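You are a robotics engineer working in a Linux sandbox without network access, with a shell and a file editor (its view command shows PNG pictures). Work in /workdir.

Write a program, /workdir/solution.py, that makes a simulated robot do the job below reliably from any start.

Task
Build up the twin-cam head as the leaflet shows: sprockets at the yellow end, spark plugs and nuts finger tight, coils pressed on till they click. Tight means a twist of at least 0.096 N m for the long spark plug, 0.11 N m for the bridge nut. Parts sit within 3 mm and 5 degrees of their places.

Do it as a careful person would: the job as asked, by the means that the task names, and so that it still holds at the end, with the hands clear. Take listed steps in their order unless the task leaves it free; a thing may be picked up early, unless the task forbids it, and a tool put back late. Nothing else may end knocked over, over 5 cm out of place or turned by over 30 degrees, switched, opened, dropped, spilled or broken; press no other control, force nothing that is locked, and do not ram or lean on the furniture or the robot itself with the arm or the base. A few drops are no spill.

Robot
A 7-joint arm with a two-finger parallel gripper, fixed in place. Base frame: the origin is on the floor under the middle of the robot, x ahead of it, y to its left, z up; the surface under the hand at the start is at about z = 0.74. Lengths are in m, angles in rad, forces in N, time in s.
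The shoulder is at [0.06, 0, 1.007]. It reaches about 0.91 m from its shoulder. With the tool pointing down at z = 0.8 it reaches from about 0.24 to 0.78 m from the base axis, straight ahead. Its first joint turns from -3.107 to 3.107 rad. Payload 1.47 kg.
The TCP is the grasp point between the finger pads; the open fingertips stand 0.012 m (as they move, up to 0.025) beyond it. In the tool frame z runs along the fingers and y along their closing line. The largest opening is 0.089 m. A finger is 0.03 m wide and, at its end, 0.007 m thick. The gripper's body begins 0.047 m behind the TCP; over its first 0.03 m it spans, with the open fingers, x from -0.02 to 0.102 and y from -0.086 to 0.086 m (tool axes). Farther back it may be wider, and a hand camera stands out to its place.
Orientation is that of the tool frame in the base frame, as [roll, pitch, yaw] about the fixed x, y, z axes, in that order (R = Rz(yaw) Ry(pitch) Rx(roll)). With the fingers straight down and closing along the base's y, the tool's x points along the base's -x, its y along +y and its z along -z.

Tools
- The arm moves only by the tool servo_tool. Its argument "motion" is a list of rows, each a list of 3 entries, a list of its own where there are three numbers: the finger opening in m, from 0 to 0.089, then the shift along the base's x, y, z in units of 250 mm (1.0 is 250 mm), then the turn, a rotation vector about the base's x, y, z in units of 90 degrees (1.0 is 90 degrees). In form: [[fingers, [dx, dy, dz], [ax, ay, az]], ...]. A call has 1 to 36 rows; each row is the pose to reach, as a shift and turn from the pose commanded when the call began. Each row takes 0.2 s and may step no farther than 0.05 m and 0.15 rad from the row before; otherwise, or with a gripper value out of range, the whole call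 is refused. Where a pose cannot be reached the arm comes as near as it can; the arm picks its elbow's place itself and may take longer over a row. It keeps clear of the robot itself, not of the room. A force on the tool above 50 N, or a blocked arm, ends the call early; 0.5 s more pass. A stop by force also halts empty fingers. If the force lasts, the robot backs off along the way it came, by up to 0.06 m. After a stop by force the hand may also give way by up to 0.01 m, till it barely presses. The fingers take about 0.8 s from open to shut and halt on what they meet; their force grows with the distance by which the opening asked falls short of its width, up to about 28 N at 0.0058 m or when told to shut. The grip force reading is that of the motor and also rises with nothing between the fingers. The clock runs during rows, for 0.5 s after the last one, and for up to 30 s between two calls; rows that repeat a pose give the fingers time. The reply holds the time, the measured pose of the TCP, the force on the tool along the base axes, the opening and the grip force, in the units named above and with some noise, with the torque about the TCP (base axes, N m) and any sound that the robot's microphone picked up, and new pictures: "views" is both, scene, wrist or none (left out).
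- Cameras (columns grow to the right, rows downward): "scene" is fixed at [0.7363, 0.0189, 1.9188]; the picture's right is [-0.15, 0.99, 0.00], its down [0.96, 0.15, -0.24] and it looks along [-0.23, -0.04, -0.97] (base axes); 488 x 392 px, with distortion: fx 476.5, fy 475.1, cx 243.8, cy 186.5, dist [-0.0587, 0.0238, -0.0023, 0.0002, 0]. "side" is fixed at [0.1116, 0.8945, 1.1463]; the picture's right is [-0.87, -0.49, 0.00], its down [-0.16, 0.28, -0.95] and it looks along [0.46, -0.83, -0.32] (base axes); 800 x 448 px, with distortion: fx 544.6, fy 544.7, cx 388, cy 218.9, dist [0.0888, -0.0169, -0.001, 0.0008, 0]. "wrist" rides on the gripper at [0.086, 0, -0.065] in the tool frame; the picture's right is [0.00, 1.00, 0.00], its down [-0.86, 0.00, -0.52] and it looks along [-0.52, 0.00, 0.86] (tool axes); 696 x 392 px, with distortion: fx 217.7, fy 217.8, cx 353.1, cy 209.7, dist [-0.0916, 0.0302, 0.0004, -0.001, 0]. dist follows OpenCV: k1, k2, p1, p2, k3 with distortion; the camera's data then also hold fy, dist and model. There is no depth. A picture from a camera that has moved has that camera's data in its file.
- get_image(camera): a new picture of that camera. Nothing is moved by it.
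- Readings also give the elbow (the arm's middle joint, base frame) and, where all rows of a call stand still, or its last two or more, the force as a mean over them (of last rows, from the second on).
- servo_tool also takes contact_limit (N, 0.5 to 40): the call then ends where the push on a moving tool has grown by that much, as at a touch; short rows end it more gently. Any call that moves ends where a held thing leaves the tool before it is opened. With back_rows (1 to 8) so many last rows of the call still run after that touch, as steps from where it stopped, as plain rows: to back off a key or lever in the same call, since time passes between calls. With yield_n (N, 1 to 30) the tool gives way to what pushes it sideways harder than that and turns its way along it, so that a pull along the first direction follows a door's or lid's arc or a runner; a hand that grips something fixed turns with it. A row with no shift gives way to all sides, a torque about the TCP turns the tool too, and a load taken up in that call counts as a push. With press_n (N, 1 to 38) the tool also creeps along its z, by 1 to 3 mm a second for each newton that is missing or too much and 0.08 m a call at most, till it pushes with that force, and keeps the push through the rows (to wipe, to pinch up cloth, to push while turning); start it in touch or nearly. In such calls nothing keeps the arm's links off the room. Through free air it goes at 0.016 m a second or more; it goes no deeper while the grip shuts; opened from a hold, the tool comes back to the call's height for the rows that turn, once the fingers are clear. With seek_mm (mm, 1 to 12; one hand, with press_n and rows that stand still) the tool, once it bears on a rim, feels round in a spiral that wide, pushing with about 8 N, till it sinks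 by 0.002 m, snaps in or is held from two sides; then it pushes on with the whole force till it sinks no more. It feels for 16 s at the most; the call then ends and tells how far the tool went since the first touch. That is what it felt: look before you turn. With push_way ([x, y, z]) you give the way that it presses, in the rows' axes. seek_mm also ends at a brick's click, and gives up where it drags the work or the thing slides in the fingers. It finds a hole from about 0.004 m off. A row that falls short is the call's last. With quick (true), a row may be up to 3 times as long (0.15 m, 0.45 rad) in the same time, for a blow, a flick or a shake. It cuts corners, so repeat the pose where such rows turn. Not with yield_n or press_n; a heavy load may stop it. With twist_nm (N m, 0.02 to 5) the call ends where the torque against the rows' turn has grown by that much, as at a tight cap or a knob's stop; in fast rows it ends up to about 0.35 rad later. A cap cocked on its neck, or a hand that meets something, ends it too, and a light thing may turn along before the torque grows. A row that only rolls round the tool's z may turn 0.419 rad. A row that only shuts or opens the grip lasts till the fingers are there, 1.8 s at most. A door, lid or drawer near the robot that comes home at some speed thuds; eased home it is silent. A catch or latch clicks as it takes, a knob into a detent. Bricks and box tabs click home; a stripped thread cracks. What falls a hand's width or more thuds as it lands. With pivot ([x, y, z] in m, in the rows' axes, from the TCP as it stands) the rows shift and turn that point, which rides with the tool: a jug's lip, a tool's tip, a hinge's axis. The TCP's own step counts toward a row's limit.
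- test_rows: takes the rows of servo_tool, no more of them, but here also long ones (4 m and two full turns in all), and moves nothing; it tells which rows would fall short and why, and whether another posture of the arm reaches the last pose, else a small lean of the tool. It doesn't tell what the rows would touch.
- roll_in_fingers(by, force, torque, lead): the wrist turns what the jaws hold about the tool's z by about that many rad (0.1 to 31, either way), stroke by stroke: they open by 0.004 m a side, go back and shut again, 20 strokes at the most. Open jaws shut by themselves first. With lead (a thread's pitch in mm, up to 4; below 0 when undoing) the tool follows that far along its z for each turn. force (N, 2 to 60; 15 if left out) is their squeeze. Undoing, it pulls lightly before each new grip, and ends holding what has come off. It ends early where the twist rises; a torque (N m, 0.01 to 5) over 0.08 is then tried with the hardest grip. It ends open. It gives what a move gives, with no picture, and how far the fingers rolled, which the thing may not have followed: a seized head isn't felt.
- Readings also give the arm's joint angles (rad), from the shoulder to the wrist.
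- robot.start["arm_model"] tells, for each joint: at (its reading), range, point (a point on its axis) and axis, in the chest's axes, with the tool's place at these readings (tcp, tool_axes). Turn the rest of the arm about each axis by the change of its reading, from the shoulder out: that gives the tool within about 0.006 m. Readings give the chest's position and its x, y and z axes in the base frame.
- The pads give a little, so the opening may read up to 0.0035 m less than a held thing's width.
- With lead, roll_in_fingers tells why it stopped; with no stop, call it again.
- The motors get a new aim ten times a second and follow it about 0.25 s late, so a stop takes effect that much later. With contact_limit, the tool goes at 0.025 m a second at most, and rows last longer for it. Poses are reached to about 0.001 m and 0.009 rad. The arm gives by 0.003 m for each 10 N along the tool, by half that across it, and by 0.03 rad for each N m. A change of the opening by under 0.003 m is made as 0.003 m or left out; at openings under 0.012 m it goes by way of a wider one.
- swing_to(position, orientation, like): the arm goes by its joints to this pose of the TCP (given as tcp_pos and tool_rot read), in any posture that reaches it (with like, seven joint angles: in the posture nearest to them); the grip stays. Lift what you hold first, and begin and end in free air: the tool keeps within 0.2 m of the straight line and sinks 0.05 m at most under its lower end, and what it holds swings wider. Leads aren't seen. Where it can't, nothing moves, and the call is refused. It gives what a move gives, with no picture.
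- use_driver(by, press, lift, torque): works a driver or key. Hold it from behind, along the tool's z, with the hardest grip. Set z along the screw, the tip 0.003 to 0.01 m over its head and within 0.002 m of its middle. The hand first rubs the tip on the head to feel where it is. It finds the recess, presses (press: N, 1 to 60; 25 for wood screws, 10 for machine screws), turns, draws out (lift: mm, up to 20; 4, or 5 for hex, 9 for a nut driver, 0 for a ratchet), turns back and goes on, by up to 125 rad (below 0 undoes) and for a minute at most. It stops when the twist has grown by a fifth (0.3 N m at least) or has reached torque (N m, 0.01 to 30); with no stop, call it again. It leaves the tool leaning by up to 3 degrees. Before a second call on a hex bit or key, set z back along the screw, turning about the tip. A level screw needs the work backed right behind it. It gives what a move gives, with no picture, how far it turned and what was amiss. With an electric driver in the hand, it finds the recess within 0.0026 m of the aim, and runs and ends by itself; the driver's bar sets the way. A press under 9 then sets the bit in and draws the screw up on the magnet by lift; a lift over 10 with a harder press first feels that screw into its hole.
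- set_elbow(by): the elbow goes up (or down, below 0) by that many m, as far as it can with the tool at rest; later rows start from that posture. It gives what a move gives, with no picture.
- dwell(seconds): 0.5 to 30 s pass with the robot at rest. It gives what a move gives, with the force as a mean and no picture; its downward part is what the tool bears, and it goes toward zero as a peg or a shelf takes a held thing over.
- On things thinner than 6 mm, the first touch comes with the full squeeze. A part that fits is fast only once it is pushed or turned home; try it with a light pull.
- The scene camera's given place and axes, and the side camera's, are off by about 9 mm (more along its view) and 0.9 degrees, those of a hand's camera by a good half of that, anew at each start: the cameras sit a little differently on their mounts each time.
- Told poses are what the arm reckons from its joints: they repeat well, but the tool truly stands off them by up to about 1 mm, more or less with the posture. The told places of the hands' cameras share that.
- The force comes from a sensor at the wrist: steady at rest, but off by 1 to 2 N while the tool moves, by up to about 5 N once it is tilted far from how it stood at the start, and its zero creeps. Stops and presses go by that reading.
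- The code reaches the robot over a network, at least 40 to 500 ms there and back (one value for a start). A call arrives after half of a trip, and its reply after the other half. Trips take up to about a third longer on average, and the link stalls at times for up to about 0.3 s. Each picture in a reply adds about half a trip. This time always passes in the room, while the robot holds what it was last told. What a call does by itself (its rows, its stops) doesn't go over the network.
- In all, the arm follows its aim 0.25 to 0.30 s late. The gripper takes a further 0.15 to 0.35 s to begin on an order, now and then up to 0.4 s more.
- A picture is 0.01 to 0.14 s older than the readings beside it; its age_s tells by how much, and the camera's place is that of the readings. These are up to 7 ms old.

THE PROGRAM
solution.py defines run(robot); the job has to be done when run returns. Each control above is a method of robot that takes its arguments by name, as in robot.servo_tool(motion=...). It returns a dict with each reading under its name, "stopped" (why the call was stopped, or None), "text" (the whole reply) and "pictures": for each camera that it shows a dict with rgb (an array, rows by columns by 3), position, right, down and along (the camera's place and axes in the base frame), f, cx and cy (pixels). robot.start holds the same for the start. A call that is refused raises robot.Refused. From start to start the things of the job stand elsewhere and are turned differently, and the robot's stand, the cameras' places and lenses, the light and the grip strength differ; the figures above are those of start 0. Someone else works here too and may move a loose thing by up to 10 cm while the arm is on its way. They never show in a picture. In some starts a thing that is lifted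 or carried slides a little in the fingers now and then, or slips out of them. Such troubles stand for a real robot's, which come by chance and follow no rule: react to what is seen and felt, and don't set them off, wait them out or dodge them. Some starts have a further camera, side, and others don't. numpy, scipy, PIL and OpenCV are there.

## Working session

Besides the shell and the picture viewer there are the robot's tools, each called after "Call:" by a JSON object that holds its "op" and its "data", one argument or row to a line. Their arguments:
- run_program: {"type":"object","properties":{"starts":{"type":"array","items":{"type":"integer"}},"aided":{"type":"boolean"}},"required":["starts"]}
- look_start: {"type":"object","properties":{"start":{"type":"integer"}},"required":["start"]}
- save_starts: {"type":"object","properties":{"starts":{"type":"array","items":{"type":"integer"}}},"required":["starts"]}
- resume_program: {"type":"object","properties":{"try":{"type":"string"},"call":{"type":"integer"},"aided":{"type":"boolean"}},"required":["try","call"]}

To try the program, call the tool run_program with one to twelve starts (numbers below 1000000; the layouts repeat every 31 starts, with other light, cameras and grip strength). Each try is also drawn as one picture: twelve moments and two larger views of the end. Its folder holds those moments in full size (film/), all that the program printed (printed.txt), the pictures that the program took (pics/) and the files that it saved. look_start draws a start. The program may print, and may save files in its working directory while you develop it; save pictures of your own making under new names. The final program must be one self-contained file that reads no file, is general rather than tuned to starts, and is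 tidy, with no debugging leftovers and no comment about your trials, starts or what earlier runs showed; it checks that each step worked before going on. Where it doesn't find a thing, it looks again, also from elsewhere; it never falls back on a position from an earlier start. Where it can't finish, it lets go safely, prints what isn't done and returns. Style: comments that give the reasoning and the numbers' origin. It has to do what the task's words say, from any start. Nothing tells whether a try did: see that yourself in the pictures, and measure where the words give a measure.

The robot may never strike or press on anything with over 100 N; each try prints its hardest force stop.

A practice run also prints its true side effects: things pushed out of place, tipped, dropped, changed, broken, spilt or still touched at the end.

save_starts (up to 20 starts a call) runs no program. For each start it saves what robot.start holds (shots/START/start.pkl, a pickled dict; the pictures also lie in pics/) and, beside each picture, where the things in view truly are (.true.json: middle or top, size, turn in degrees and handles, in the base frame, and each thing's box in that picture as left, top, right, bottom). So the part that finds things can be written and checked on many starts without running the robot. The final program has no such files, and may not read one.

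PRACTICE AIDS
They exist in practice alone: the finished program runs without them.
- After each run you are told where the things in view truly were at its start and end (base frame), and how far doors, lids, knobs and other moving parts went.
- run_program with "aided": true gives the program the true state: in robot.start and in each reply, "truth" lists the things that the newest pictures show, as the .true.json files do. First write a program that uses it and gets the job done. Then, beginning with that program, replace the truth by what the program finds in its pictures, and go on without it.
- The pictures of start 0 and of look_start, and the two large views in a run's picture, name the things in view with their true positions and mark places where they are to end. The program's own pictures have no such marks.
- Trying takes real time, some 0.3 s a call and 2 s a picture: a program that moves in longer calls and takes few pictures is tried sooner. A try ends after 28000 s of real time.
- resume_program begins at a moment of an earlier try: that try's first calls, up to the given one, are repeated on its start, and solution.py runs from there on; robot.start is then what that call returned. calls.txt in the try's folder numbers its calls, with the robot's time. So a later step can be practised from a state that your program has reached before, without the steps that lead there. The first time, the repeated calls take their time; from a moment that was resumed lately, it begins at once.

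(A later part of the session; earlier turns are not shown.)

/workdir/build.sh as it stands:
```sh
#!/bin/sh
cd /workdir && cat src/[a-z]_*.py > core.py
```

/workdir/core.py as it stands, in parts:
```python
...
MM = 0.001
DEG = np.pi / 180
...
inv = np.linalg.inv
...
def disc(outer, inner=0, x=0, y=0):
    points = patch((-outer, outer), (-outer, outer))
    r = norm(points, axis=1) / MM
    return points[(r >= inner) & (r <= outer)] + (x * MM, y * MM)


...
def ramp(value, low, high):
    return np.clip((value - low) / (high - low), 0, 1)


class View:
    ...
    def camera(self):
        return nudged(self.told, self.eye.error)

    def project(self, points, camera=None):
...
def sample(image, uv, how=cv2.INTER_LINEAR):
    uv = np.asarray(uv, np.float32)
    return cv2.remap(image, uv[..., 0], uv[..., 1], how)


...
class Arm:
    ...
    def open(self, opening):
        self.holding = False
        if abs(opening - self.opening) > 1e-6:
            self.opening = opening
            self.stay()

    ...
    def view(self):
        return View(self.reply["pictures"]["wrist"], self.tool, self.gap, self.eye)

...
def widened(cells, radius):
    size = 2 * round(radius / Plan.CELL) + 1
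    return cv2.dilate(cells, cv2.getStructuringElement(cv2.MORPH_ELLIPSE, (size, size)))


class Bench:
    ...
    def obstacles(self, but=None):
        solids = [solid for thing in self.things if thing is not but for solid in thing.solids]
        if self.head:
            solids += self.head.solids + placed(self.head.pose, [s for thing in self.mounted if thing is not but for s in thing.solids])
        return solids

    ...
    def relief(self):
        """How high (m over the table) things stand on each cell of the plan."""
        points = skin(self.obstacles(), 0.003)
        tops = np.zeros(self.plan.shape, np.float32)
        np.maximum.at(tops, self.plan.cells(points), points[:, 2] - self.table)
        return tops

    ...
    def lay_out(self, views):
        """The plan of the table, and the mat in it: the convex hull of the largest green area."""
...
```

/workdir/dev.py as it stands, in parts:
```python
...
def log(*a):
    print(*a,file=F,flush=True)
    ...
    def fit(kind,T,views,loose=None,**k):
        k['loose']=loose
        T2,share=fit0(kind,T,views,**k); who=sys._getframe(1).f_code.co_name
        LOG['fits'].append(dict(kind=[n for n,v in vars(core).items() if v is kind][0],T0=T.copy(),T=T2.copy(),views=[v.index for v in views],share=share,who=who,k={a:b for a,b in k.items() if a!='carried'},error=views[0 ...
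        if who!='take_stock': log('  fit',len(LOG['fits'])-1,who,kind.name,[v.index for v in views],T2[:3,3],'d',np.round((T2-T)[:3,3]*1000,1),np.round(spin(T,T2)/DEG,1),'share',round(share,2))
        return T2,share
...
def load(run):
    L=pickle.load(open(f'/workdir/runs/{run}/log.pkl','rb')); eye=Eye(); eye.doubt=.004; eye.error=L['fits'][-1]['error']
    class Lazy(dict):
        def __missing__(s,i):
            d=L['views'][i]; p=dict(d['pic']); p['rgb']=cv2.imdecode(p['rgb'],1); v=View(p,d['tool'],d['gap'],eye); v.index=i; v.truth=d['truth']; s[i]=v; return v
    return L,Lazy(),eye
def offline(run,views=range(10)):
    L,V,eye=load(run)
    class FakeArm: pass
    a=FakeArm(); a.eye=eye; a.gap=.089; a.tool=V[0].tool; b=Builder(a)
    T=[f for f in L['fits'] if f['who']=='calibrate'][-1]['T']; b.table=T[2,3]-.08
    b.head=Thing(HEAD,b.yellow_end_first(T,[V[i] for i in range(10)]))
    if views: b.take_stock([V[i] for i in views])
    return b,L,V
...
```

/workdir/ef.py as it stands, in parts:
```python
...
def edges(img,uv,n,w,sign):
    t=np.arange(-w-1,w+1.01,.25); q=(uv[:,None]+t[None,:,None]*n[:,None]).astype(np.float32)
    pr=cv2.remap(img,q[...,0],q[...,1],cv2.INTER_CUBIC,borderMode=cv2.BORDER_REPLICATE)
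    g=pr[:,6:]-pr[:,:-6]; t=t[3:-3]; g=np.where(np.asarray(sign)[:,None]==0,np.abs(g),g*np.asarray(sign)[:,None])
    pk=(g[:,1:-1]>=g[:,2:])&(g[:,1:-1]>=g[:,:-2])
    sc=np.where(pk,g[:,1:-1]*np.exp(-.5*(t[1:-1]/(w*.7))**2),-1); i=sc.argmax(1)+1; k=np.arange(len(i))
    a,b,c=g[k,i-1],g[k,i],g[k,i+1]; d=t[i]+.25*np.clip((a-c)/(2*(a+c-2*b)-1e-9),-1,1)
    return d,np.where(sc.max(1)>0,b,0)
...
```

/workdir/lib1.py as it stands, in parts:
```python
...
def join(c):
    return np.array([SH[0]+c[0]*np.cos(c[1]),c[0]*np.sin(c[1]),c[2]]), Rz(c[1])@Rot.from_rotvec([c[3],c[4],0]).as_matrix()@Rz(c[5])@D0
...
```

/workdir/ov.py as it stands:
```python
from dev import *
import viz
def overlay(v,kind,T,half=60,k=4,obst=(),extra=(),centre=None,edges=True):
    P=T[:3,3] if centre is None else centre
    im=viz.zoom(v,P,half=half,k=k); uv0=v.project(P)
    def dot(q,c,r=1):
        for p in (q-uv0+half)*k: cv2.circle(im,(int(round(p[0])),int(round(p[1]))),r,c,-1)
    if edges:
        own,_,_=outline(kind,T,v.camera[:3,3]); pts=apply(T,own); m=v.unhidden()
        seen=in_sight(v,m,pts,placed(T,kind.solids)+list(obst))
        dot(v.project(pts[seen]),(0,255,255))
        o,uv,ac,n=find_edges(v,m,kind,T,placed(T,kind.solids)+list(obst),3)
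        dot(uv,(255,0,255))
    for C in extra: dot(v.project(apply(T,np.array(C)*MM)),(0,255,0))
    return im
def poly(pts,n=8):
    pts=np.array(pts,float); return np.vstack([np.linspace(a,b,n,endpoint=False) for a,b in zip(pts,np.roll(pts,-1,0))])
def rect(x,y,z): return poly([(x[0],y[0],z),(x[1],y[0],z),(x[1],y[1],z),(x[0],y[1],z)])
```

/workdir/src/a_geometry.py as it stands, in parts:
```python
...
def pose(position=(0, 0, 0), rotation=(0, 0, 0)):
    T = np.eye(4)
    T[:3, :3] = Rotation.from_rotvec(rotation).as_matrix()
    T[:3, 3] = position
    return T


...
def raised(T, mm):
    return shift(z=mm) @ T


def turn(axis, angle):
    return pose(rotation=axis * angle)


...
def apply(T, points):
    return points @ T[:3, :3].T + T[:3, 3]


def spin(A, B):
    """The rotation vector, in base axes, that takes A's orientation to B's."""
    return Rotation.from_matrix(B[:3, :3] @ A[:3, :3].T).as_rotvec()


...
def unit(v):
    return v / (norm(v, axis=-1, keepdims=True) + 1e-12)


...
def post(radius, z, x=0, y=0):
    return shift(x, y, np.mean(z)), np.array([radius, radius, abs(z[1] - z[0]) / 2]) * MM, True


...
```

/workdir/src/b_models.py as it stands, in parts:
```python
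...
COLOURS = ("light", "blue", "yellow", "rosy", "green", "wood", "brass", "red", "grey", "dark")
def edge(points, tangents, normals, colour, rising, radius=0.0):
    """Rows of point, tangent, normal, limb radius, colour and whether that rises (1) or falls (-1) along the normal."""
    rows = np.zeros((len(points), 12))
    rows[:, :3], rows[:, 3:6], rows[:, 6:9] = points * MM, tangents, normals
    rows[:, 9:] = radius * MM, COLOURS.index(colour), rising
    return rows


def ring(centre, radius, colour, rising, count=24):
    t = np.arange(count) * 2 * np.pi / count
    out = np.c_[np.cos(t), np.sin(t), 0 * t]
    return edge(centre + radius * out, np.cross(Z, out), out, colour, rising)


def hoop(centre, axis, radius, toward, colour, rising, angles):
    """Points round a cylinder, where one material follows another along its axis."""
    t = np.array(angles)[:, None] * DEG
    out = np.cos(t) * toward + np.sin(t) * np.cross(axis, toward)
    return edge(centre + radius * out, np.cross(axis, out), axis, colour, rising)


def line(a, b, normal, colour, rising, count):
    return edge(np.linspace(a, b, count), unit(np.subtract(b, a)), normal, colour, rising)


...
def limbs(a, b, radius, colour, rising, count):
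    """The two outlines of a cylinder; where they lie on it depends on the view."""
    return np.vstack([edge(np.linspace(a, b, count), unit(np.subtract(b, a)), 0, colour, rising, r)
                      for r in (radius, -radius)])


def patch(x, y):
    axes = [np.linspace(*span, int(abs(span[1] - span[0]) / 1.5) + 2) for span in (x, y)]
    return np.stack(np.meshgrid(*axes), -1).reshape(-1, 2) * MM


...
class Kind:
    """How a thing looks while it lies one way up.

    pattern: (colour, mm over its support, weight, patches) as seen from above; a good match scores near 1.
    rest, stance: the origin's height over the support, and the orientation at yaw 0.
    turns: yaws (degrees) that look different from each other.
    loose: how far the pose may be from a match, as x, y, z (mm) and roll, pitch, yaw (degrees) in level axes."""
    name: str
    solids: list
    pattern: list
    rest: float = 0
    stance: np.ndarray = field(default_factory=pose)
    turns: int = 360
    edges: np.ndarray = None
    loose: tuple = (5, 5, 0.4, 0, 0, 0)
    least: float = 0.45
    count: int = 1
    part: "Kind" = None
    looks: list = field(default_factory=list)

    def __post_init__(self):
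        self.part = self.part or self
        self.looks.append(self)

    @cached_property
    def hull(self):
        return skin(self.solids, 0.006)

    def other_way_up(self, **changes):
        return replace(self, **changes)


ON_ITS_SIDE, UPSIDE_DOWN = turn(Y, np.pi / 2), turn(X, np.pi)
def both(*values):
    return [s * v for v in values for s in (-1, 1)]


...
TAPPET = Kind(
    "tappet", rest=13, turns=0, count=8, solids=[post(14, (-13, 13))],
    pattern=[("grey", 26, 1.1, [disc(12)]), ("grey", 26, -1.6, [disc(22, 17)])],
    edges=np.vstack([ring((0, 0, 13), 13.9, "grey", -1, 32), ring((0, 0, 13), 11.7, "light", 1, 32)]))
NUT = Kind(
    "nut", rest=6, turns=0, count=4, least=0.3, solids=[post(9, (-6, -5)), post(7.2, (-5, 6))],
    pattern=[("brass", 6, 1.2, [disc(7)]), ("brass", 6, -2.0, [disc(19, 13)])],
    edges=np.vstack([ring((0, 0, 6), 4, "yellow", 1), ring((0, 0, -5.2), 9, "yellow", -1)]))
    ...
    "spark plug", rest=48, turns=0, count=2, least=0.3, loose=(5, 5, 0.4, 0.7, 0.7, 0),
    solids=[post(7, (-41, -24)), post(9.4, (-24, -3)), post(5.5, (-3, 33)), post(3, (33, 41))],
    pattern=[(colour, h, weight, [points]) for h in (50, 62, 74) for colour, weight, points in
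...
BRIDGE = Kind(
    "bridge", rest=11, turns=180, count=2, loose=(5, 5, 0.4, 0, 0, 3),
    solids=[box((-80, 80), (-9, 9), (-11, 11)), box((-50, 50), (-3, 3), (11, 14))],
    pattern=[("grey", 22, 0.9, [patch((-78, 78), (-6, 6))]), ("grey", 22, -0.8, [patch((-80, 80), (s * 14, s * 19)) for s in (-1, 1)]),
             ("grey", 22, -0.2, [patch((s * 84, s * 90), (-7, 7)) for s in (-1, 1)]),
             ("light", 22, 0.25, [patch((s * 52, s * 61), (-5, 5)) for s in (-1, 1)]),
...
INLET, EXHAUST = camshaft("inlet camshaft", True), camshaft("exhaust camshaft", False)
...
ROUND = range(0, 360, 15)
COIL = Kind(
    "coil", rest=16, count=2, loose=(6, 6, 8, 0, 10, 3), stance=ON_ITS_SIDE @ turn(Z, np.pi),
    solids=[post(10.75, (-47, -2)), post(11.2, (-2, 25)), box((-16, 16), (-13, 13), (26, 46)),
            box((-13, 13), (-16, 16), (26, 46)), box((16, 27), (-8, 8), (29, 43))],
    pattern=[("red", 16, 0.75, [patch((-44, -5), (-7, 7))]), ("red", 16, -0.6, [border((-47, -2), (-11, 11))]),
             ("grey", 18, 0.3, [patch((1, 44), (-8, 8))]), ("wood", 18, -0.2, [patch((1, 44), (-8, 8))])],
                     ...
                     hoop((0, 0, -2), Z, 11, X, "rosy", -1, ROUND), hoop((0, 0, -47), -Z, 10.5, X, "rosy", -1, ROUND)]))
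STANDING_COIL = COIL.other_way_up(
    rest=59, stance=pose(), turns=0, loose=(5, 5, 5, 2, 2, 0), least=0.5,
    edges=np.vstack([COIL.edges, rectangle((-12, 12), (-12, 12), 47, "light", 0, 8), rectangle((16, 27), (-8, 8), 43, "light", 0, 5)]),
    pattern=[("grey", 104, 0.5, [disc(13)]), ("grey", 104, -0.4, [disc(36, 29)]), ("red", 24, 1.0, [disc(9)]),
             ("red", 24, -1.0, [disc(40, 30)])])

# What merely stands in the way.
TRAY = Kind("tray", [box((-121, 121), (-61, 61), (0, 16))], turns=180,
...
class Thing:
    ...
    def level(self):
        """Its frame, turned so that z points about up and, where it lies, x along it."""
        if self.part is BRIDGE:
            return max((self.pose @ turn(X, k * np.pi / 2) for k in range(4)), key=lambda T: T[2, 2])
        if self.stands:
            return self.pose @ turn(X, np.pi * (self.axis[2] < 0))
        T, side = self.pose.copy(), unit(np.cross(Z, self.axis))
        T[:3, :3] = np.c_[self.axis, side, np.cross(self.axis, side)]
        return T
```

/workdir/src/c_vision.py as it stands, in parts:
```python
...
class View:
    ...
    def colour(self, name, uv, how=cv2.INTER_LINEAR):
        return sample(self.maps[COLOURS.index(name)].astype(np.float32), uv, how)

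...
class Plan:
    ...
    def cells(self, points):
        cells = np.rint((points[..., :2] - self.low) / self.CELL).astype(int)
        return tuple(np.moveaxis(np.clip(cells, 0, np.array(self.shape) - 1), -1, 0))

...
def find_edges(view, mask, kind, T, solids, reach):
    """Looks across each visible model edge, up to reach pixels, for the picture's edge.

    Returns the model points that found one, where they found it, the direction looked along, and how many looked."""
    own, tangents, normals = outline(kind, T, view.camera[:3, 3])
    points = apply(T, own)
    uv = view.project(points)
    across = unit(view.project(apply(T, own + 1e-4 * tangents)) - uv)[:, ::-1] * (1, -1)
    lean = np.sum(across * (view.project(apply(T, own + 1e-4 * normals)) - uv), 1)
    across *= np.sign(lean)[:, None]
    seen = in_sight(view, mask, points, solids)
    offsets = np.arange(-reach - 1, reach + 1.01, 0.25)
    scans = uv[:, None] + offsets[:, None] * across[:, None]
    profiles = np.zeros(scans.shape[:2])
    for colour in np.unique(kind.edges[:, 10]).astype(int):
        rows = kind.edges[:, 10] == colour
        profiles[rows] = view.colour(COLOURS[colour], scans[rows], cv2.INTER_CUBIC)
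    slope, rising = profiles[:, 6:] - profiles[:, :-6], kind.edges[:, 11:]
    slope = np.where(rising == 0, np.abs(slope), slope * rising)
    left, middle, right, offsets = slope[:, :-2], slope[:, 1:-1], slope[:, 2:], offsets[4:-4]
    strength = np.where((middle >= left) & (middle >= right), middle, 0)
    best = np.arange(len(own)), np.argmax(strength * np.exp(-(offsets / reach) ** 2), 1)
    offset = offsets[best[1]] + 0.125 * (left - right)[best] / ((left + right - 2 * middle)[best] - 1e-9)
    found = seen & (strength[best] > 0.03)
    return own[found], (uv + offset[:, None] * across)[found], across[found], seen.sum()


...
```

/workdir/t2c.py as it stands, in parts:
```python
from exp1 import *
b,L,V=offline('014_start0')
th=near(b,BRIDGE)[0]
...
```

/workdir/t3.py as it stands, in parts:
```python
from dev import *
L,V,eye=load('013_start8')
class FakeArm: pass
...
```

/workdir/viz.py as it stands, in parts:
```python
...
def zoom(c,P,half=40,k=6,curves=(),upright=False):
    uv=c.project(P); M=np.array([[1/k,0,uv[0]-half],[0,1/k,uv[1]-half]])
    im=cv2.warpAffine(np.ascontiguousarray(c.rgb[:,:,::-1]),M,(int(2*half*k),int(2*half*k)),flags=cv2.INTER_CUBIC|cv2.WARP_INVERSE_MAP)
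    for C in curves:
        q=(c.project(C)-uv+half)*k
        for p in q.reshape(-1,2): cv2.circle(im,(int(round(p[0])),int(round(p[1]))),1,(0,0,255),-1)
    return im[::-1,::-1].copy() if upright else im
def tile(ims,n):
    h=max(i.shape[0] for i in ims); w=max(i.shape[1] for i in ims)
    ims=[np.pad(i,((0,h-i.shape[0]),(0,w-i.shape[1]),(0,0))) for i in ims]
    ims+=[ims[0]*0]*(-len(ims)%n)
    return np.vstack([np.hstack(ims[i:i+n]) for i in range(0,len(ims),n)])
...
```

Call:
{"op": "run_program", "data": {
  "starts": [0,1],
  "aided": true
}}

```text
start 0: the program ran to its end; ended at 419 s after 224 calls; force stops 0; side effects: none; picture: runs/017_start0/film.png
truly, at the start (base frame, m): bucket tappet middle [0.533, 0.255, 0.753], turned 155.0 degrees; bucket tappet middle [0.596, 0.421, 0.753], turned -119.0 degrees; bucket tappet middle [0.74, 0.245, 0.753], turned -10.0 degrees; bucket tappet middle [0.521, 0.437, 0.753], turned -101.0 degrees; bucket tappet middle [0.749, 0.332, 0.753], turned 41.0 degrees; bucket tappet middle [0.398, -0.013, 0.753], turned -34.0 degrees; bucket tappet middle [0.724, 0.45, 0.753], turned 107.0 degrees; bucket tappet middle [0.696, -0.037, 0.753], turned 117.0 degrees; inlet camshaft middle [0.614, -0.33, 0.783], turned -90.0 degrees; exhaust camshaft middle [0.704, -0.321, 0.783], turned -90.0 degrees; cam bridge middle [0.437, 0.123, 0.752], turned -106.0 degrees; cam bridge middle [0.476, 0.196, 0.752], turned 80.0 degrees; long spark plug middle [0.461, -0.213, 0.788], turned -101.0 degrees; long spark plug middle [0.45, -0.272, 0.788], turned -101.0 degrees; pencil coil middle [0.362, -0.318, 0.76], turned -170.0 degrees; pencil coil middle [0.418, -0.45, 0.762], turned -63.0 degrees
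truly, at the end (base frame, m): bucket tappet middle [0.554, -0.058, 0.835], turned 101.0 degrees; bucket tappet middle [0.596, 0.421, 0.753], turned -119.0 degrees; bucket tappet middle [0.74, 0.245, 0.753], turned -10.0 degrees; bucket tappet middle [0.618, -0.072, 0.829], turned 11.0 degrees; bucket tappet middle [0.749, 0.332, 0.753], turned 41.0 degrees; bucket tappet middle [0.398, -0.013, 0.753], turned -34.0 degrees; bucket tappet middle [0.724, 0.45, 0.753], turned 107.0 degrees; bucket tappet middle [0.372, -0.091, 0.753], turned 107.0 degrees; inlet camshaft middle [0.614, -0.33, 0.783], turned -90.0 degrees; exhaust camshaft middle [0.704, -0.321, 0.783], turned -90.0 degrees; cam bridge middle [0.437, 0.123, 0.752], turned -106.0 degrees; cam bridge middle [0.476, 0.196, 0.752], turned 80.0 degrees; long spark plug middle [0.584, -0.067, 0.83], turned -80.0 degrees; long spark plug middle [0.571, -0.485, 0.748], turned -132.0 degrees; pencil coil middle [0.362, -0.318, 0.76], turned -170.0 degrees; pencil coil middle [0.418, -0.45, 0.762], turned -63.0 degrees

start 1: the program crashed; ended at 155 s after 56 calls; force stops 0; side effects: wj spark is still touched; picture: runs/017_start1/film.png
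truly, at the start (base frame, m): bucket tappet middle [0.371, 0.338, 0.753], turned -77.0 degrees; bucket tappet middle [0.709, 0.154, 0.753], turned -45.0 degrees; bucket tappet middle [0.698, 0.011, 0.753], turned -105.0 degrees; bucket tappet middle [0.467, 0.156, 0.753], turned -4.0 degrees; bucket tappet middle [0.329, 0.176, 0.753], turned -127.0 degrees; bucket tappet middle [0.717, 0.424, 0.753], turned 92.0 degrees; bucket tappet middle [0.347, 0.425, 0.753], turned -121.0 degrees; bucket tappet middle [0.633, 0.48, 0.753], turned 103.0 degrees; inlet camshaft middle [0.503, -0.357, 0.783], turned -89.0 degrees; exhaust camshaft middle [0.676, -0.405, 0.768], turned 140.0 degrees; cam bridge middle [0.388, 0.045, 0.752], turned -168.0 degrees; cam bridge middle [0.434, 0.265, 0.752], turned -83.0 degrees; long spark plug middle [0.376, -0.191, 0.788], turned -86.0 degrees; long spark plug middle [0.379, -0.251, 0.788], turned -86.0 degrees; pencil coil middle [0.377, -0.318, 0.799], turned -86.0 degrees; pencil coil middle [0.325, -0.395, 0.754], turned 58.0 degrees
truly, at the end (base frame, m): bucket tappet middle [0.371, 0.338, 0.753], turned -77.0 degrees; bucket tappet middle [0.709, 0.154, 0.753], turned -45.0 degrees; bucket tappet middle [0.698, 0.011, 0.753], turned -105.0 degrees; bucket tappet middle [0.467, 0.156, 0.753], turned -4.0 degrees; bucket tappet middle [0.329, 0.176, 0.753], turned -127.0 degrees; bucket tappet middle [0.717, 0.424, 0.753], turned 92.0 degrees; bucket tappet middle [0.347, 0.425, 0.753], turned -121.0 degrees; bucket tappet middle [0.633, 0.48, 0.753], turned 103.0 degrees; inlet camshaft middle [0.503, -0.357, 0.783], turned -89.0 degrees; exhaust camshaft middle [0.676, -0.405, 0.768], turned 140.0 degrees; cam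 bridge middle [0.388, 0.045, 0.752], turned -168.0 degrees; cam bridge middle [0.434, 0.265, 0.752], turned -83.0 degrees; long spark plug middle [0.52, 0.04, 0.852], turned 43.0 degrees; long spark plug middle [0.379, -0.251, 0.788], turned -86.0 degrees; pencil coil middle [0.377, -0.318, 0.799], turned -86.0 degrees; pencil coil middle [0.325, -0.395, 0.754], turned 58.0 degrees
Traceback (most recent call last):
  File "/workdir/exp1.py", line 64, in run
    def run(robot): main(robot,job)
                    ~~~~^^^^^^^^^^^
  File "/workdir/dev.py", line 83, in main
    try: (job or core.run)(robot)
         ~~~~~~~~~~~~~~~~~^^^^^^^
  File "/workdir/exp1.py", line 63, in job
    for s in [SEATS[i] for i in (0,1,11,13,17,18,19)]: attempt(b,b.mount,s)
                                                       ~~~~~~~^^^^^^^^^^^^^
  File "/workdir/exp1.py", line 25, in attempt
    try: f(*a)
         ~^^^^
  File "/workdir/dev.py", line 69, in g
    try: r=f(self,*a,**k)
           ~^^^^^^^^^^^^^
  File "/workdir/core.py", line 1495, in mount
    self.screw(0.15, 24.8)
    ~~~~~~~~~~^^^^^^^^^^^^
  File "/workdir/dev.py", line 69, in g
    try: r=f(self,*a,**k)
           ~^^^^^^^^^^^^^
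  File "/workdir/core.py", line 1429, in screw
    offset, low, high = sectors[is_quick]
                        ~~~~~~~^^^^^^^^^^
TypeError: list indices must be integers or slices, not numpy.bool
```

```bash
cd /workdir && sed -i 's/sectors\[is_quick\]/sectors[int(is_quick)]/' src/g_job.py && ./build.sh; grep -E "FALLEN|truth|TROUBLE|heard|^\[" runs/017_start0/log.txt | cut -c1-230; tail -4 runs/017_start0/log.txt | cut -c1-300; cat > t6.py <<'EOF'
from ov import *
L,V,eye=load('017_start0')
ims=[]
for f in L['fallen']:
    h=60 if 'plug' in f['tag'] else 36
    for i in f['views'][:3]: ims.append(viz.zoom(V[i],f['pose'][:3,3],half=h,k=120/h))
cv2.imwrite('v/a.png',viz.tile(ims,6))
print(L['over'],L['sweep2'])
EOF
python t6.py
```

```text
truth {'name': 'long spark plug', 'centre': [0.571, -0.485, 0.748], 'size': [0.019, 0.019, 0.082], 'yaw': -132.0, 'tilt': 95, 'foot_top_z': [0.731, 0.765]}
FALLEN plug [ 0.571  -0.485   0.7489] [-0.763   0.6464  0.    ] [20, 21, 22, 23]
truth {'name': 'bucket tappet', 'centre': [0.565, -0.052, 0.835], 'size': [0.028, 0.028, 0.026], 'yaw': 106.0, 'tilt': 0, 'foot_top_z': [0.822, 0.848]}
FALLEN tappet drop [ 0.565  -0.052   0.8359] [0. 0. 1.] [29, 30, 31]
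truth {'name': 'bucket tappet', 'centre': [0.558, -0.056, 0.835], 'size': [0.028, 0.028, 0.026], 'yaw': 101.0, 'tilt': 0, 'foot_top_z': [0.822, 0.848]}
FALLEN tappet drop high [ 0.558  -0.056   0.8359] [0. 0. 1.] [36, 37, 38]
FALLEN nut drop [ 0.5231 -0.104   0.827 ] [0. 0. 1.] [43, 44, 45]
truth {'name': 'long spark plug', 'centre': [0.584, -0.067, 0.83], 'size': [0.019, 0.019, 0.082], 'yaw': -80.0, 'tilt': 95, 'foot_top_z': [0.817, 0.843]}
FALLEN plug drop [ 0.584  -0.067   0.8309] [0. 0. 1.] [50, 51, 52]
truth {'name': 'bucket tappet', 'centre': [0.398, -0.013, 0.753], 'size': [0.028, 0.028, 0.026], 'yaw': -34.0, 'tilt': 0, 'foot_top_z': [0.74, 0.766]}
FALLEN tappet mat [ 0.398  -0.013   0.7539] [0. 0. 1.] [57, 58, 59]
[0.347, 0.066, 0.003, 2.443, -2.388, -0.122, 2.244]
[1.047, -0.648, -0.48, 2.574, -0.534, 0.654, 0.4] [0.4232 0.2093 1.0305]
  look 68 sweep 404 [ 0.4205 -0.2087  1.0633] q [ 0.14 -0.54 -0.54  2.28 -0.35  1.05  0.28]
  look 69 sweep 407 [ 0.268  -0.3602  1.0637] q [-0.17 -0.61 -0.69  2.26 -0.49  1.12  0.39]
[0.347, 0.066, 0.003, 2.443, -2.388, -0.122, 2.244]
[1.047, -0.648, -0.48, 2.574, -0.534, 0.654, 0.4] [0.4232 0.2093 1.0305]
[24, 28, 35, 42, 49, 56] [60, 61, 62, 63, 64, 65, 66, 67, 68, 69]
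```

View /workdir/v/a.png

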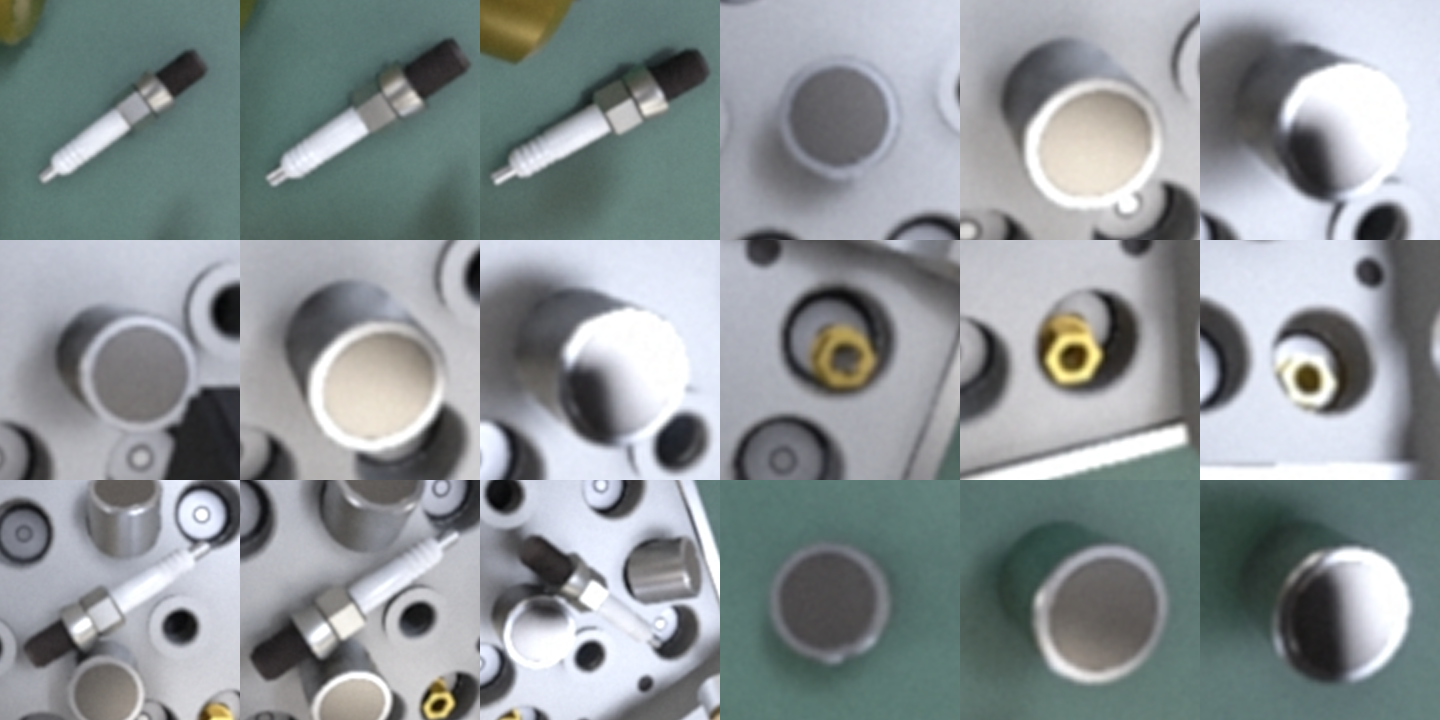

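```bash
cd /workdir && cat > t6.py <<'EOF'
from ov import *
L,V,eye=load('017_start0')
def changed(a,b):
    now,before=(np.log(cv2.GaussianBlur(v.rgb.astype(np.float32),(0,0),.8)+25) for v in (a,b))
    now-=np.median(now-before,axis=(0,1))
    k=np.ones((3,3),np.uint8)
    return ramp(np.maximum(now-cv2.dilate(before,k),cv2.erode(before,k)-now).max(2),.03,.12)
ims=[]; o=L['over']
for a,b in zip(o[1:],o[:-1]):
    print(np.round((V[a].tool-V[b].tool)[:3,3]*1000,1),np.round(spin(V[a].tool,V[b].tool)/DEG,2))
    ims.append(V[a].rgb[80:340,215:495,::-1])
for a,b in zip(o[1:],o[:-1]):
    ims.append(np.repeat(np.uint8(255*changed(V[a],V[b]))[80:340,215:495,None],3,2))
cv2.imwrite('v/a.png',viz.tile(ims,5))
def uneven(v,T):
    uv=v.project(apply(T,np.c_[disc(9.5),np.full(len(disc(9.5)),.013)]))[None]
    g=cv2.GaussianBlur(v.maps[0].astype(np.float32),(0,0),.6); x=sample(g,uv)[0]
    lo,mid,hi=np.percentile(x,(5,50,95)); return (hi-lo)/(hi+.1),mid
import glob
for run in ('014_start0','013_start8','015_start0','017_start0'):
    try: L,V,eye=load(run)
    except Exception as e: print(run,e); continue
    out=[]
    for f in L['fits']:
        if f['kind']=='TAPPET' and len(f['views'])==1 and f['share']>.3:
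            v=V[f['views'][0]]; u,m=uneven(v,f['T']); ang=np.arccos(unit(v.camera[:3,3]-f['T'][:3,3])[2])/DEG
            out.append(f"{f['who'][:4]}{v.index}:{ang:.0f}/{u:.2f}")
    print(run,' '.join(out))
L,V,eye=load('015_start0'); T,s=fit(TAPPET,pose((.437,-.518,.754)),[V[44]]); print(s,uneven(V[44],T))
EOF
python t6.py
```

```text
[-1.1  0.9  0.1] [-0.01 -0.11 -0.52]
[0.  0.5 0.3] [ 0.1  -0.01  0.23]
[ 0.2 -0.5 -0.5] [-0.04  0.12 -0.09]
[ 0.5  0.2 -0.1] [0.07 0.17 0.04]
[-0.4 -0.2  0.3] [ 0.25 -0.48  0.06]
014_start0 refi25:0/0.14 take26:29/0.13 chec27:43/0.43 moun28:27/0.25 refi29:0/0.10 take30:29/0.14 chec31:43/0.45 moun32:28/0.28 refi33:0/0.08 take34:29/0.21 chec35:42/0.24 moun36:27/0.27 refi37:1/0.19 take38:29/0.30 chec39:42/0.18 moun40:28/0.28 refi41:0/0.09 take42:29/0.26 refi53:0/0.11 take54:14/0.40 refi55:0/0.11 take56:29/0.10 chec57:42/0.34 moun58:27/0.16 refi59:1/0.09 take60:14/0.25 refi61:0/0.08 take62:29/0.15 chec63:42/0.29 refi65:1/0.11 take66:14/0.28 refi67:0/0.11 take68:29/0.10 chec69:42/0.29 moun70:28/0.15 refi71:0/0.09 take72:1/0.09 refi83:1/0.09 take84:29/0.17 refi95:0/0.51 take96:29/0.47 chec97:42/0.42
013_start8 
015_start0 refi36:0/0.10 take37:59/0.21
017_start0 refi25:0/0.10 take26:29/0.12 refi32:1/0.08 take33:29/0.23 refi53:0/0.11 take54:29/0.28
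0.875 (np.float64(0.4354703016621617), np.float64(0.7156180143356323))
```

View /workdir/v/a.png

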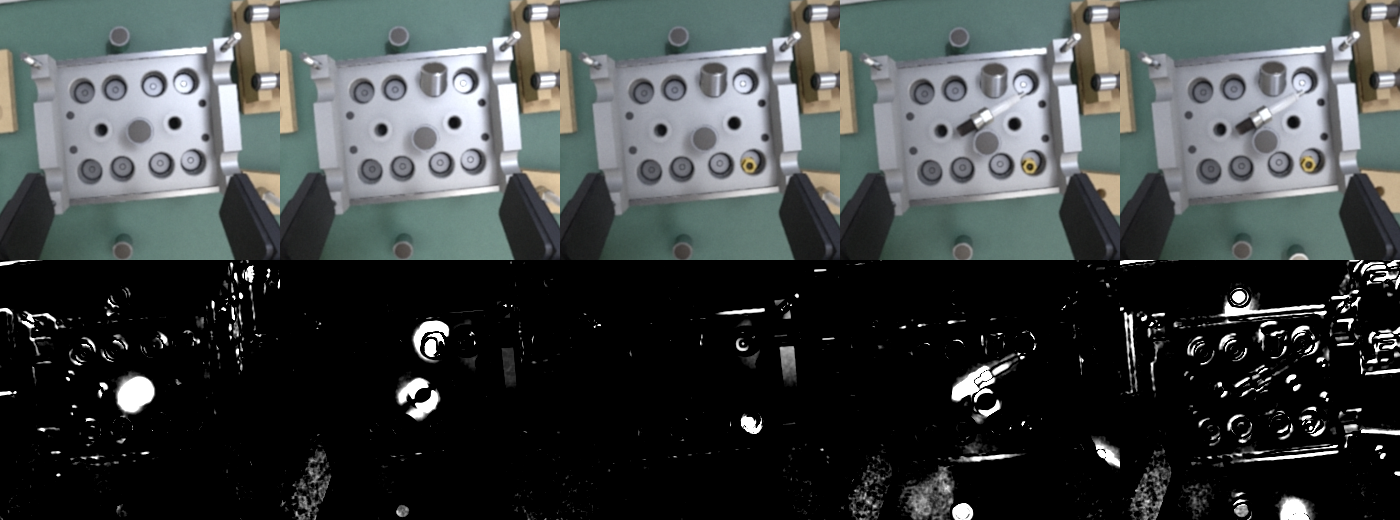

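```bash
cd /workdir && cp -r src src_016 && python - <<'EOF'
def sub(path,a,b):
    s=open(path).read(); assert s.count(a)==1,(path,a,s.count(a)); open(path,'w').write(s.replace(a,b))
M='src/b_models.py'
sub(M,'''    """Rows of point, tangent, normal, limb radius, colour and whether that rises (1) or falls (-1) along the normal."""''',
'''    """Rows of point, tangent, normal, limb radius, colour and whether that rises (1) or falls (-1) along the normal.

    With 0, any change of that colour or of brightness will do."""''')
sub(M,'''def ring(centre, radius, colour, rising, count=24):
    t = np.arange(count) * 2 * np.pi / count
    out = np.c_[np.cos(t), np.sin(t), 0 * t]
    return edge(centre + radius * out, np.cross(Z, out), out, colour, rising)''','''def ring(centre, radius, colour, rising, count=24, flare=0):
    """A level circle; flare tips its normals up or down, for the rim of an end face that may be seen from the side."""
    t = np.arange(count) * 2 * np.pi / count
    out = np.c_[np.cos(t), np.sin(t), 0 * t]
    return edge(centre + radius * out, np.cross(Z, out), out + flare * Z, colour, rising)''')
sub(M,'''    """How a thing looks while it lies one way up.
''','''    """How a part looks while it lies one way up, or, with stances, after a fall.
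''')
sub(M,'''    loose: how far the pose may be from a match, as x, y, z (mm) and roll, pitch, yaw (degrees) in level axes."""''',
'''    loose: how far the pose may be from a match, as x, y, z (mm) and roll, pitch, yaw (degrees) in level axes.
    stances: the orientations in which it can come to rest."""''')
sub(M,'''    part: "Kind" = None
    looks: list = field(default_factory=list)

    def __post_init__(self):
        self.part = self.part or self
        self.looks.append(self)
''','''    part: "Kind" = None
    stances: tuple = ()

    def __post_init__(self):
        self.part = self.part or self
''')
sub(M,'''
    def other_way_up(self, **changes):
        return replace(self, **changes)
''','')
sub(M,'STANDING_COIL = COIL.other_way_up(\n    rest=59','STANDING_COIL = replace(\n    COIL, rest=59')
sub(M,'''    solids=[post(7, (-41, -24)), post(9.4, (-24, -3)), post(5.5, (-3, 33)), post(3, (33, 41))],''','''    solids=[post(7, (-41, -24)), post(9.4, (-24, -3)), post(5.5, (-3, 33)), post(3, (33, 41))],''')
sub(M,'''# What merely stands in the way.''','''LYING_PLUG = replace(
    PLUG, rest=8, stance=ON_ITS_SIDE, turns=360, least=0.45,
    pattern=[("grey", 10, 0.8, [patch((-38, 34), (-3.5, 3.5))]), ("grey", 10, -0.8, [patch((-40, 40), (s * 13, s * 18)) for s in (-1, 1)]),
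             ("light", 10, 0.3, [patch((0, 28), (-3, 3))]), ("light", 10, -0.3, [patch((-39, -26), (-4, 4))])])
LOOKS = {INLET: [INLET], EXHAUST: [EXHAUST], BRIDGE: [BRIDGE], COIL: [COIL, STANDING_COIL], PLUG: [PLUG, LYING_PLUG],
         TAPPET: [TAPPET], NUT: [NUT]}


def fallen(part, stances, yaws, edges):
    """After a fall a thing may lie any way up and on any background, so all its edges count."""
    return replace(part, edges=np.vstack(edges), loose=(6, 6, 6, 10 * (part is not COIL), 10, 10),
                   stances=tuple(turn(Z, yaw * DEG) @ stance for stance in stances
                                 for yaw in (yaws if abs(stance[2, 2]) < 0.5 or part.turns else (0,))))


FACES = [turn(X, k * np.pi / 2) for k in range(4)]
FALLEN = {kind.part: kind for kind in [
    fallen(TAPPET, [pose(), ON_ITS_SIDE], range(0, 180, 30),
           [ring((0, 0, 13 * s), 13.9, "grey", 0, 32, s) for s in (-1, 1)] + [ring((0, 0, 13 * s), 11.9, "light", 1) for s in (-1, 1)]
           + [limbs((0, 0, -11), (0, 0, 11), 14, "grey", 0, 10)]),
    fallen(NUT, [pose(), UPSIDE_DOWN, ON_ITS_SIDE], range(0, 360, 30),
           [ring((0, 0, 6 * s), 4, "yellow", 1, 16) for s in (-1, 1)] + [limbs((0, 0, -3), (0, 0, 5), 6.9, "yellow", -1, 6),
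            ring((0, 0, -5.5), 8.8, "yellow", -1, flare=-1), ring((0, 0, 6), 6.9, "yellow", -1, 16, 1)]),
    fallen(PLUG, [ON_ITS_SIDE], (0, 180),
           [limbs((0, 0, 0), (0, 0, 30), 5.5, "grey", 0, 12), limbs((0, 0, -39), (0, 0, -26), 7, "light", 1, 8),
            limbs((0, 0, -23), (0, 0, -18), 9.4, "grey", 0, 3), limbs((0, 0, 35), (0, 0, 40), 3, "grey", 0, 3),
            hoop((0, 0, -41), -Z, 6.5, X, "light", 1, ROUND), hoop((0, 0, -24), Z, 7.5, X, "light", 1, ROUND)]),
    fallen(BRIDGE, FACES[:3], (0, 180),
           [ring((x, 0, z), 4.5, "light", 1) for x in both(68.5) for z in both(11)]
           + [line((-76, y, 11), (76, y, 11), (0, y, 11), "grey", 0, 20) for y in both(9)]
           + [line((a, y, -11), (b, y, -11), (0, y, -11), "grey", 0, (b - a) // 6) for y in both(9) for a, b in ((-78, -59), (-31, 31), (59, 78))]
           + [line((x, -6, -11), (x, 6, -11), X, "grey", 0, 4) for x in both(33, 57, 80)]
           + [line((x, -6, 11), (x, 6, 11), X, "grey", 0, 4) for x in both(80)]
           + [line((x, y, -8), (x, y, 8), X, "grey", 0, 4) for x in both(80) for y in both(9)]
           + [line((-48, y, 14), (48, y, 14), Y, "light", 0, 12) for y in both(3)]),
    fallen(COIL, [COIL.stance], (0, 180), [COIL.edges])]
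    + [fallen(cam, [turn(X, roll * DEG) for roll in range(0, 360, 45)], (0, 180), [cam.edges]) for cam in (INLET, EXHAUST)]}

# What merely stands in the way.''')
sub(M,'''            return max((self.pose @ turn(X, k * np.pi / 2) for k in range(4)), key=lambda T: T[2, 2])''',
'''            return max((self.pose @ R for R in FACES + [ON_ITS_SIDE, inv(ON_ITS_SIDE)]), key=lambda T: T[2, 2])''')
V='src/c_vision.py'
sub(V,'''    profiles = np.zeros(scans.shape[:2])
    for colour in np.unique(kind.edges[:, 10]).astype(int):
        rows = kind.edges[:, 10] == colour
        profiles[rows] = view.colour(COLOURS[colour], scans[rows], cv2.INTER_CUBIC)
    slope, rising = profiles[:, 6:] - profiles[:, :-6], kind.edges[:, 11:]
    slope = np.where(rising == 0, np.abs(slope), slope * rising)
''','''    colours, rising = kind.edges[:, 10].astype(int), kind.edges[:, 11:]
    profiles = np.zeros((len(COLOURS), *scans.shape[:2]))
    for colour in {0, *colours}:
        profiles[colour] = view.colour(COLOURS[colour], scans, cv2.INTER_CUBIC)
    slopes = profiles[..., 6:] - profiles[..., :-6]
    slope = slopes[colours, np.arange(len(own))]
    # Noise passes twice as easily for an edge of either sign, so that has to be stronger.
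    slope = np.where(rising == 0, np.maximum(np.abs(slope), np.abs(slopes[0])) - 0.02, slope * rising)
''')
sub(V,'''        return sample(self.maps[COLOURS.index(name)].astype(np.float32), uv, how)''','''        return sample(self.maps[COLOURS.index(name)].astype(np.float32), uv, how)''')
open(V,'a').write('''

def shim_is_up(T, views):
    """A tappet's flat shim is evenly lit from some side, while its hollow always shows a bright floor and a dark wall.

    Between the darkest and the brightest twentieth there is a fifth at most on a shim, and two fifths in a hollow."""
    face = apply(T, np.c_[disc(9.5), np.full(len(disc(9.5)), 13 * MM * np.sign(T[2, 2]))])
    levels = [np.percentile(view.colour("light", view.project(face)[None]), (5, 95)) for view in views]
    return min((high - low) / (high + 0.1) for low, high in levels) < 0.33
''')
EOF
./build.sh; cat > t7.py <<'EOF'
from ov import *
import time
def rested(b,thing,tops):
    level, options = thing.level, []
    for slope in np.arange(-30, 31, 3) * DEG if not thing.stands else (0,):
        T = level @ turn(Y, slope) @ inv(level) @ thing.pose
        at = apply(T, thing.part.hull)
        options.append(raised(T, np.max(tops[b.plan.cells(at)] + b.table - at[:, 2]) / MM))
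    return min(options, key=lambda T: T[2, 3])
cases=[('015_start0',TAPPET,(.428,.369),0,(39,40,41,42)),('015_start0',TAPPET,(.437,-.518),0,(44,)),('015_start0',TAPPET,(.48,.37),0,(39,40,41,42)),
('016_start0',NUT,(.4235,.4027),0,(20,21,22,23)),('016_start0',NUT,(.4235,.4027),0,(25,26,27,28)),('016_start0',NUT,(.4805,.339),0,(32,33,34,35)),('016_start0',NUT,(.425,.2915),0,(32,33,34,35)),
('017_start0',PLUG,(.571,-.485),140,(20,21,22,23)),('017_start0',TAPPET,(.565,-.052),0,(29,30,31)),('017_start0',TAPPET,(.618,-.072),0,(50,51,52)),('017_start0',PLUG,(.584,-.067),-60,(50,51,52)),('017_start0',TAPPET,(.398,-.013),0,(57,58,59)),
('017_start0',TAPPET,(.525,-.03),0,(29,30,31)),('017_start0',TAPPET,(.59,-.02),0,(29,30,31)),('017_start0',PLUG,(.54,-.03),90,(29,30,31))]
ims=[]; last=None
for run,part,xy,yaw,vs in cases:
    if run!=last:
        b,L,V=offline(run,()); b.lay_out([V[i] for i in range(10)]); tops=widened(b.relief(),.002); last=run
    views=[V[i] for i in vs]; kind=FALLEN[part]; res=[]; t=time.time()
    for S in kind.stances:
        T=rested(b,Thing(kind,pose((xy[0]+.002,xy[1]-.002,.76),Z*yaw*DEG)@S),tops)
        T,s=fit(kind,T,views,axes=Thing(kind,T).level,obstacles=b.obstacles(),start=8); res.append((s,T))
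    res.sort(key=lambda r:-r[0]); T=res[0][1]
    other=[f'{s:.2f}({np.arccos(np.clip(T2[:3,2]@T[:3,2],-1,1))/DEG:.0f})' for s,T2 in res[1:] if T2[:3,2]@T[:3,2]<.95][:3]
    print(run,part.name,vs,round(res[0][0],2),T[:3,3],np.round(T[:3,2],2),other,shim_is_up(T,views) if part is TAPPET else '',round(time.time()-t,1))
    h={NUT:22,TAPPET:36,PLUG:60}[part]
    ims.append(overlay(views[-1],kind,T,half=h,k=140/h,obst=b.obstacles()))
cv2.imwrite('v/a.png',viz.tile(ims,5))
EOF
python t7.py
```

```text
015_start0 tappet (39, 40, 41, 42) 0.56 [0.4282 0.3685 0.7543] [0.71 0.7  0.03] ['0.38(92)', '0.30(93)', '0.27(78)'] False 1.0
015_start0 tappet (44,) 0.93 [ 0.4318 -0.5203  0.7562] [0.02 0.11 0.99] ['0.36(88)', '0.36(82)', '0.34(84)'] False 0.3
015_start0 tappet (39, 40, 41, 42) 0.02 [0.4849 0.3632 0.7607] [-0.49  0.87 -0.01] ['0.01(27)', '0.01(30)', '0.01(121)'] True 0.8
016_start0 nut (20, 21, 22, 23) 0.64 [0.4242 0.4034 0.7486] [-0.61 -0.79 -0.01] ['0.52(179)', '0.50(173)', '0.47(84)']  1.6
016_start0 nut (25, 26, 27, 28) 0.77 [0.4239 0.4032 0.7459] [ 0.03  0.04 -1.  ] ['0.52(44)', '0.46(42)', '0.42(75)']  1.8
016_start0 nut (32, 33, 34, 35) 0.61 [0.4815 0.3393 0.7479] [-0.8  -0.59 -0.12] ['0.50(84)', '0.47(95)', '0.45(73)']  1.7
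016_start0 nut (32, 33, 34, 35) 0.73 [0.4255 0.2917 0.7478] [0.07 0.05 1.  ] ['0.60(114)', '0.57(100)', '0.55(164)']  1.7
017_start0 spark plug (20, 21, 22, 23) 0.8 [ 0.5698 -0.4839  0.7481] [-0.77  0.63 -0.08] ['0.31(169)']  0.3
017_start0 tappet (29, 30, 31) 0.79 [ 0.5649 -0.0516  0.8353] [ 0. -0.  1.] ['0.37(89)', '0.37(87)', '0.36(89)'] True 0.8
017_start0 tappet (50, 51, 52) 0.5 [ 0.6184 -0.072   0.8297] [-0.41  0.82  0.4 ] ['0.41(45)', '0.39(24)', '0.38(74)'] True 0.8
017_start0 spark plug (50, 51, 52) 0.67 [ 0.5846 -0.0681  0.8303] [ 0.43 -0.9  -0.07] ['0.40(175)']  0.2
017_start0 tappet (57, 58, 59) 0.71 [ 0.3981 -0.0128  0.7528] [-0.01  0.02  1.  ] ['0.33(87)', '0.33(86)', '0.30(97)'] True 0.8
017_start0 tappet (29, 30, 31) 0.37 [ 0.5259 -0.0302  0.8318] [ 0.11 -0.18  0.98] ['0.27(89)', '0.25(89)', '0.23(99)'] False 0.8
017_start0 tappet (29, 30, 31) 0.21 [ 0.5963 -0.0177  0.8389] [ 0.1  -0.27  0.96] ['0.17(100)', '0.17(84)', '0.16(105)'] True 0.8
017_start0 spark plug (29, 30, 31) 0.26 [ 0.5404 -0.0343  0.8357] [-0.05  0.98 -0.21] ['0.23(165)']  0.2
```

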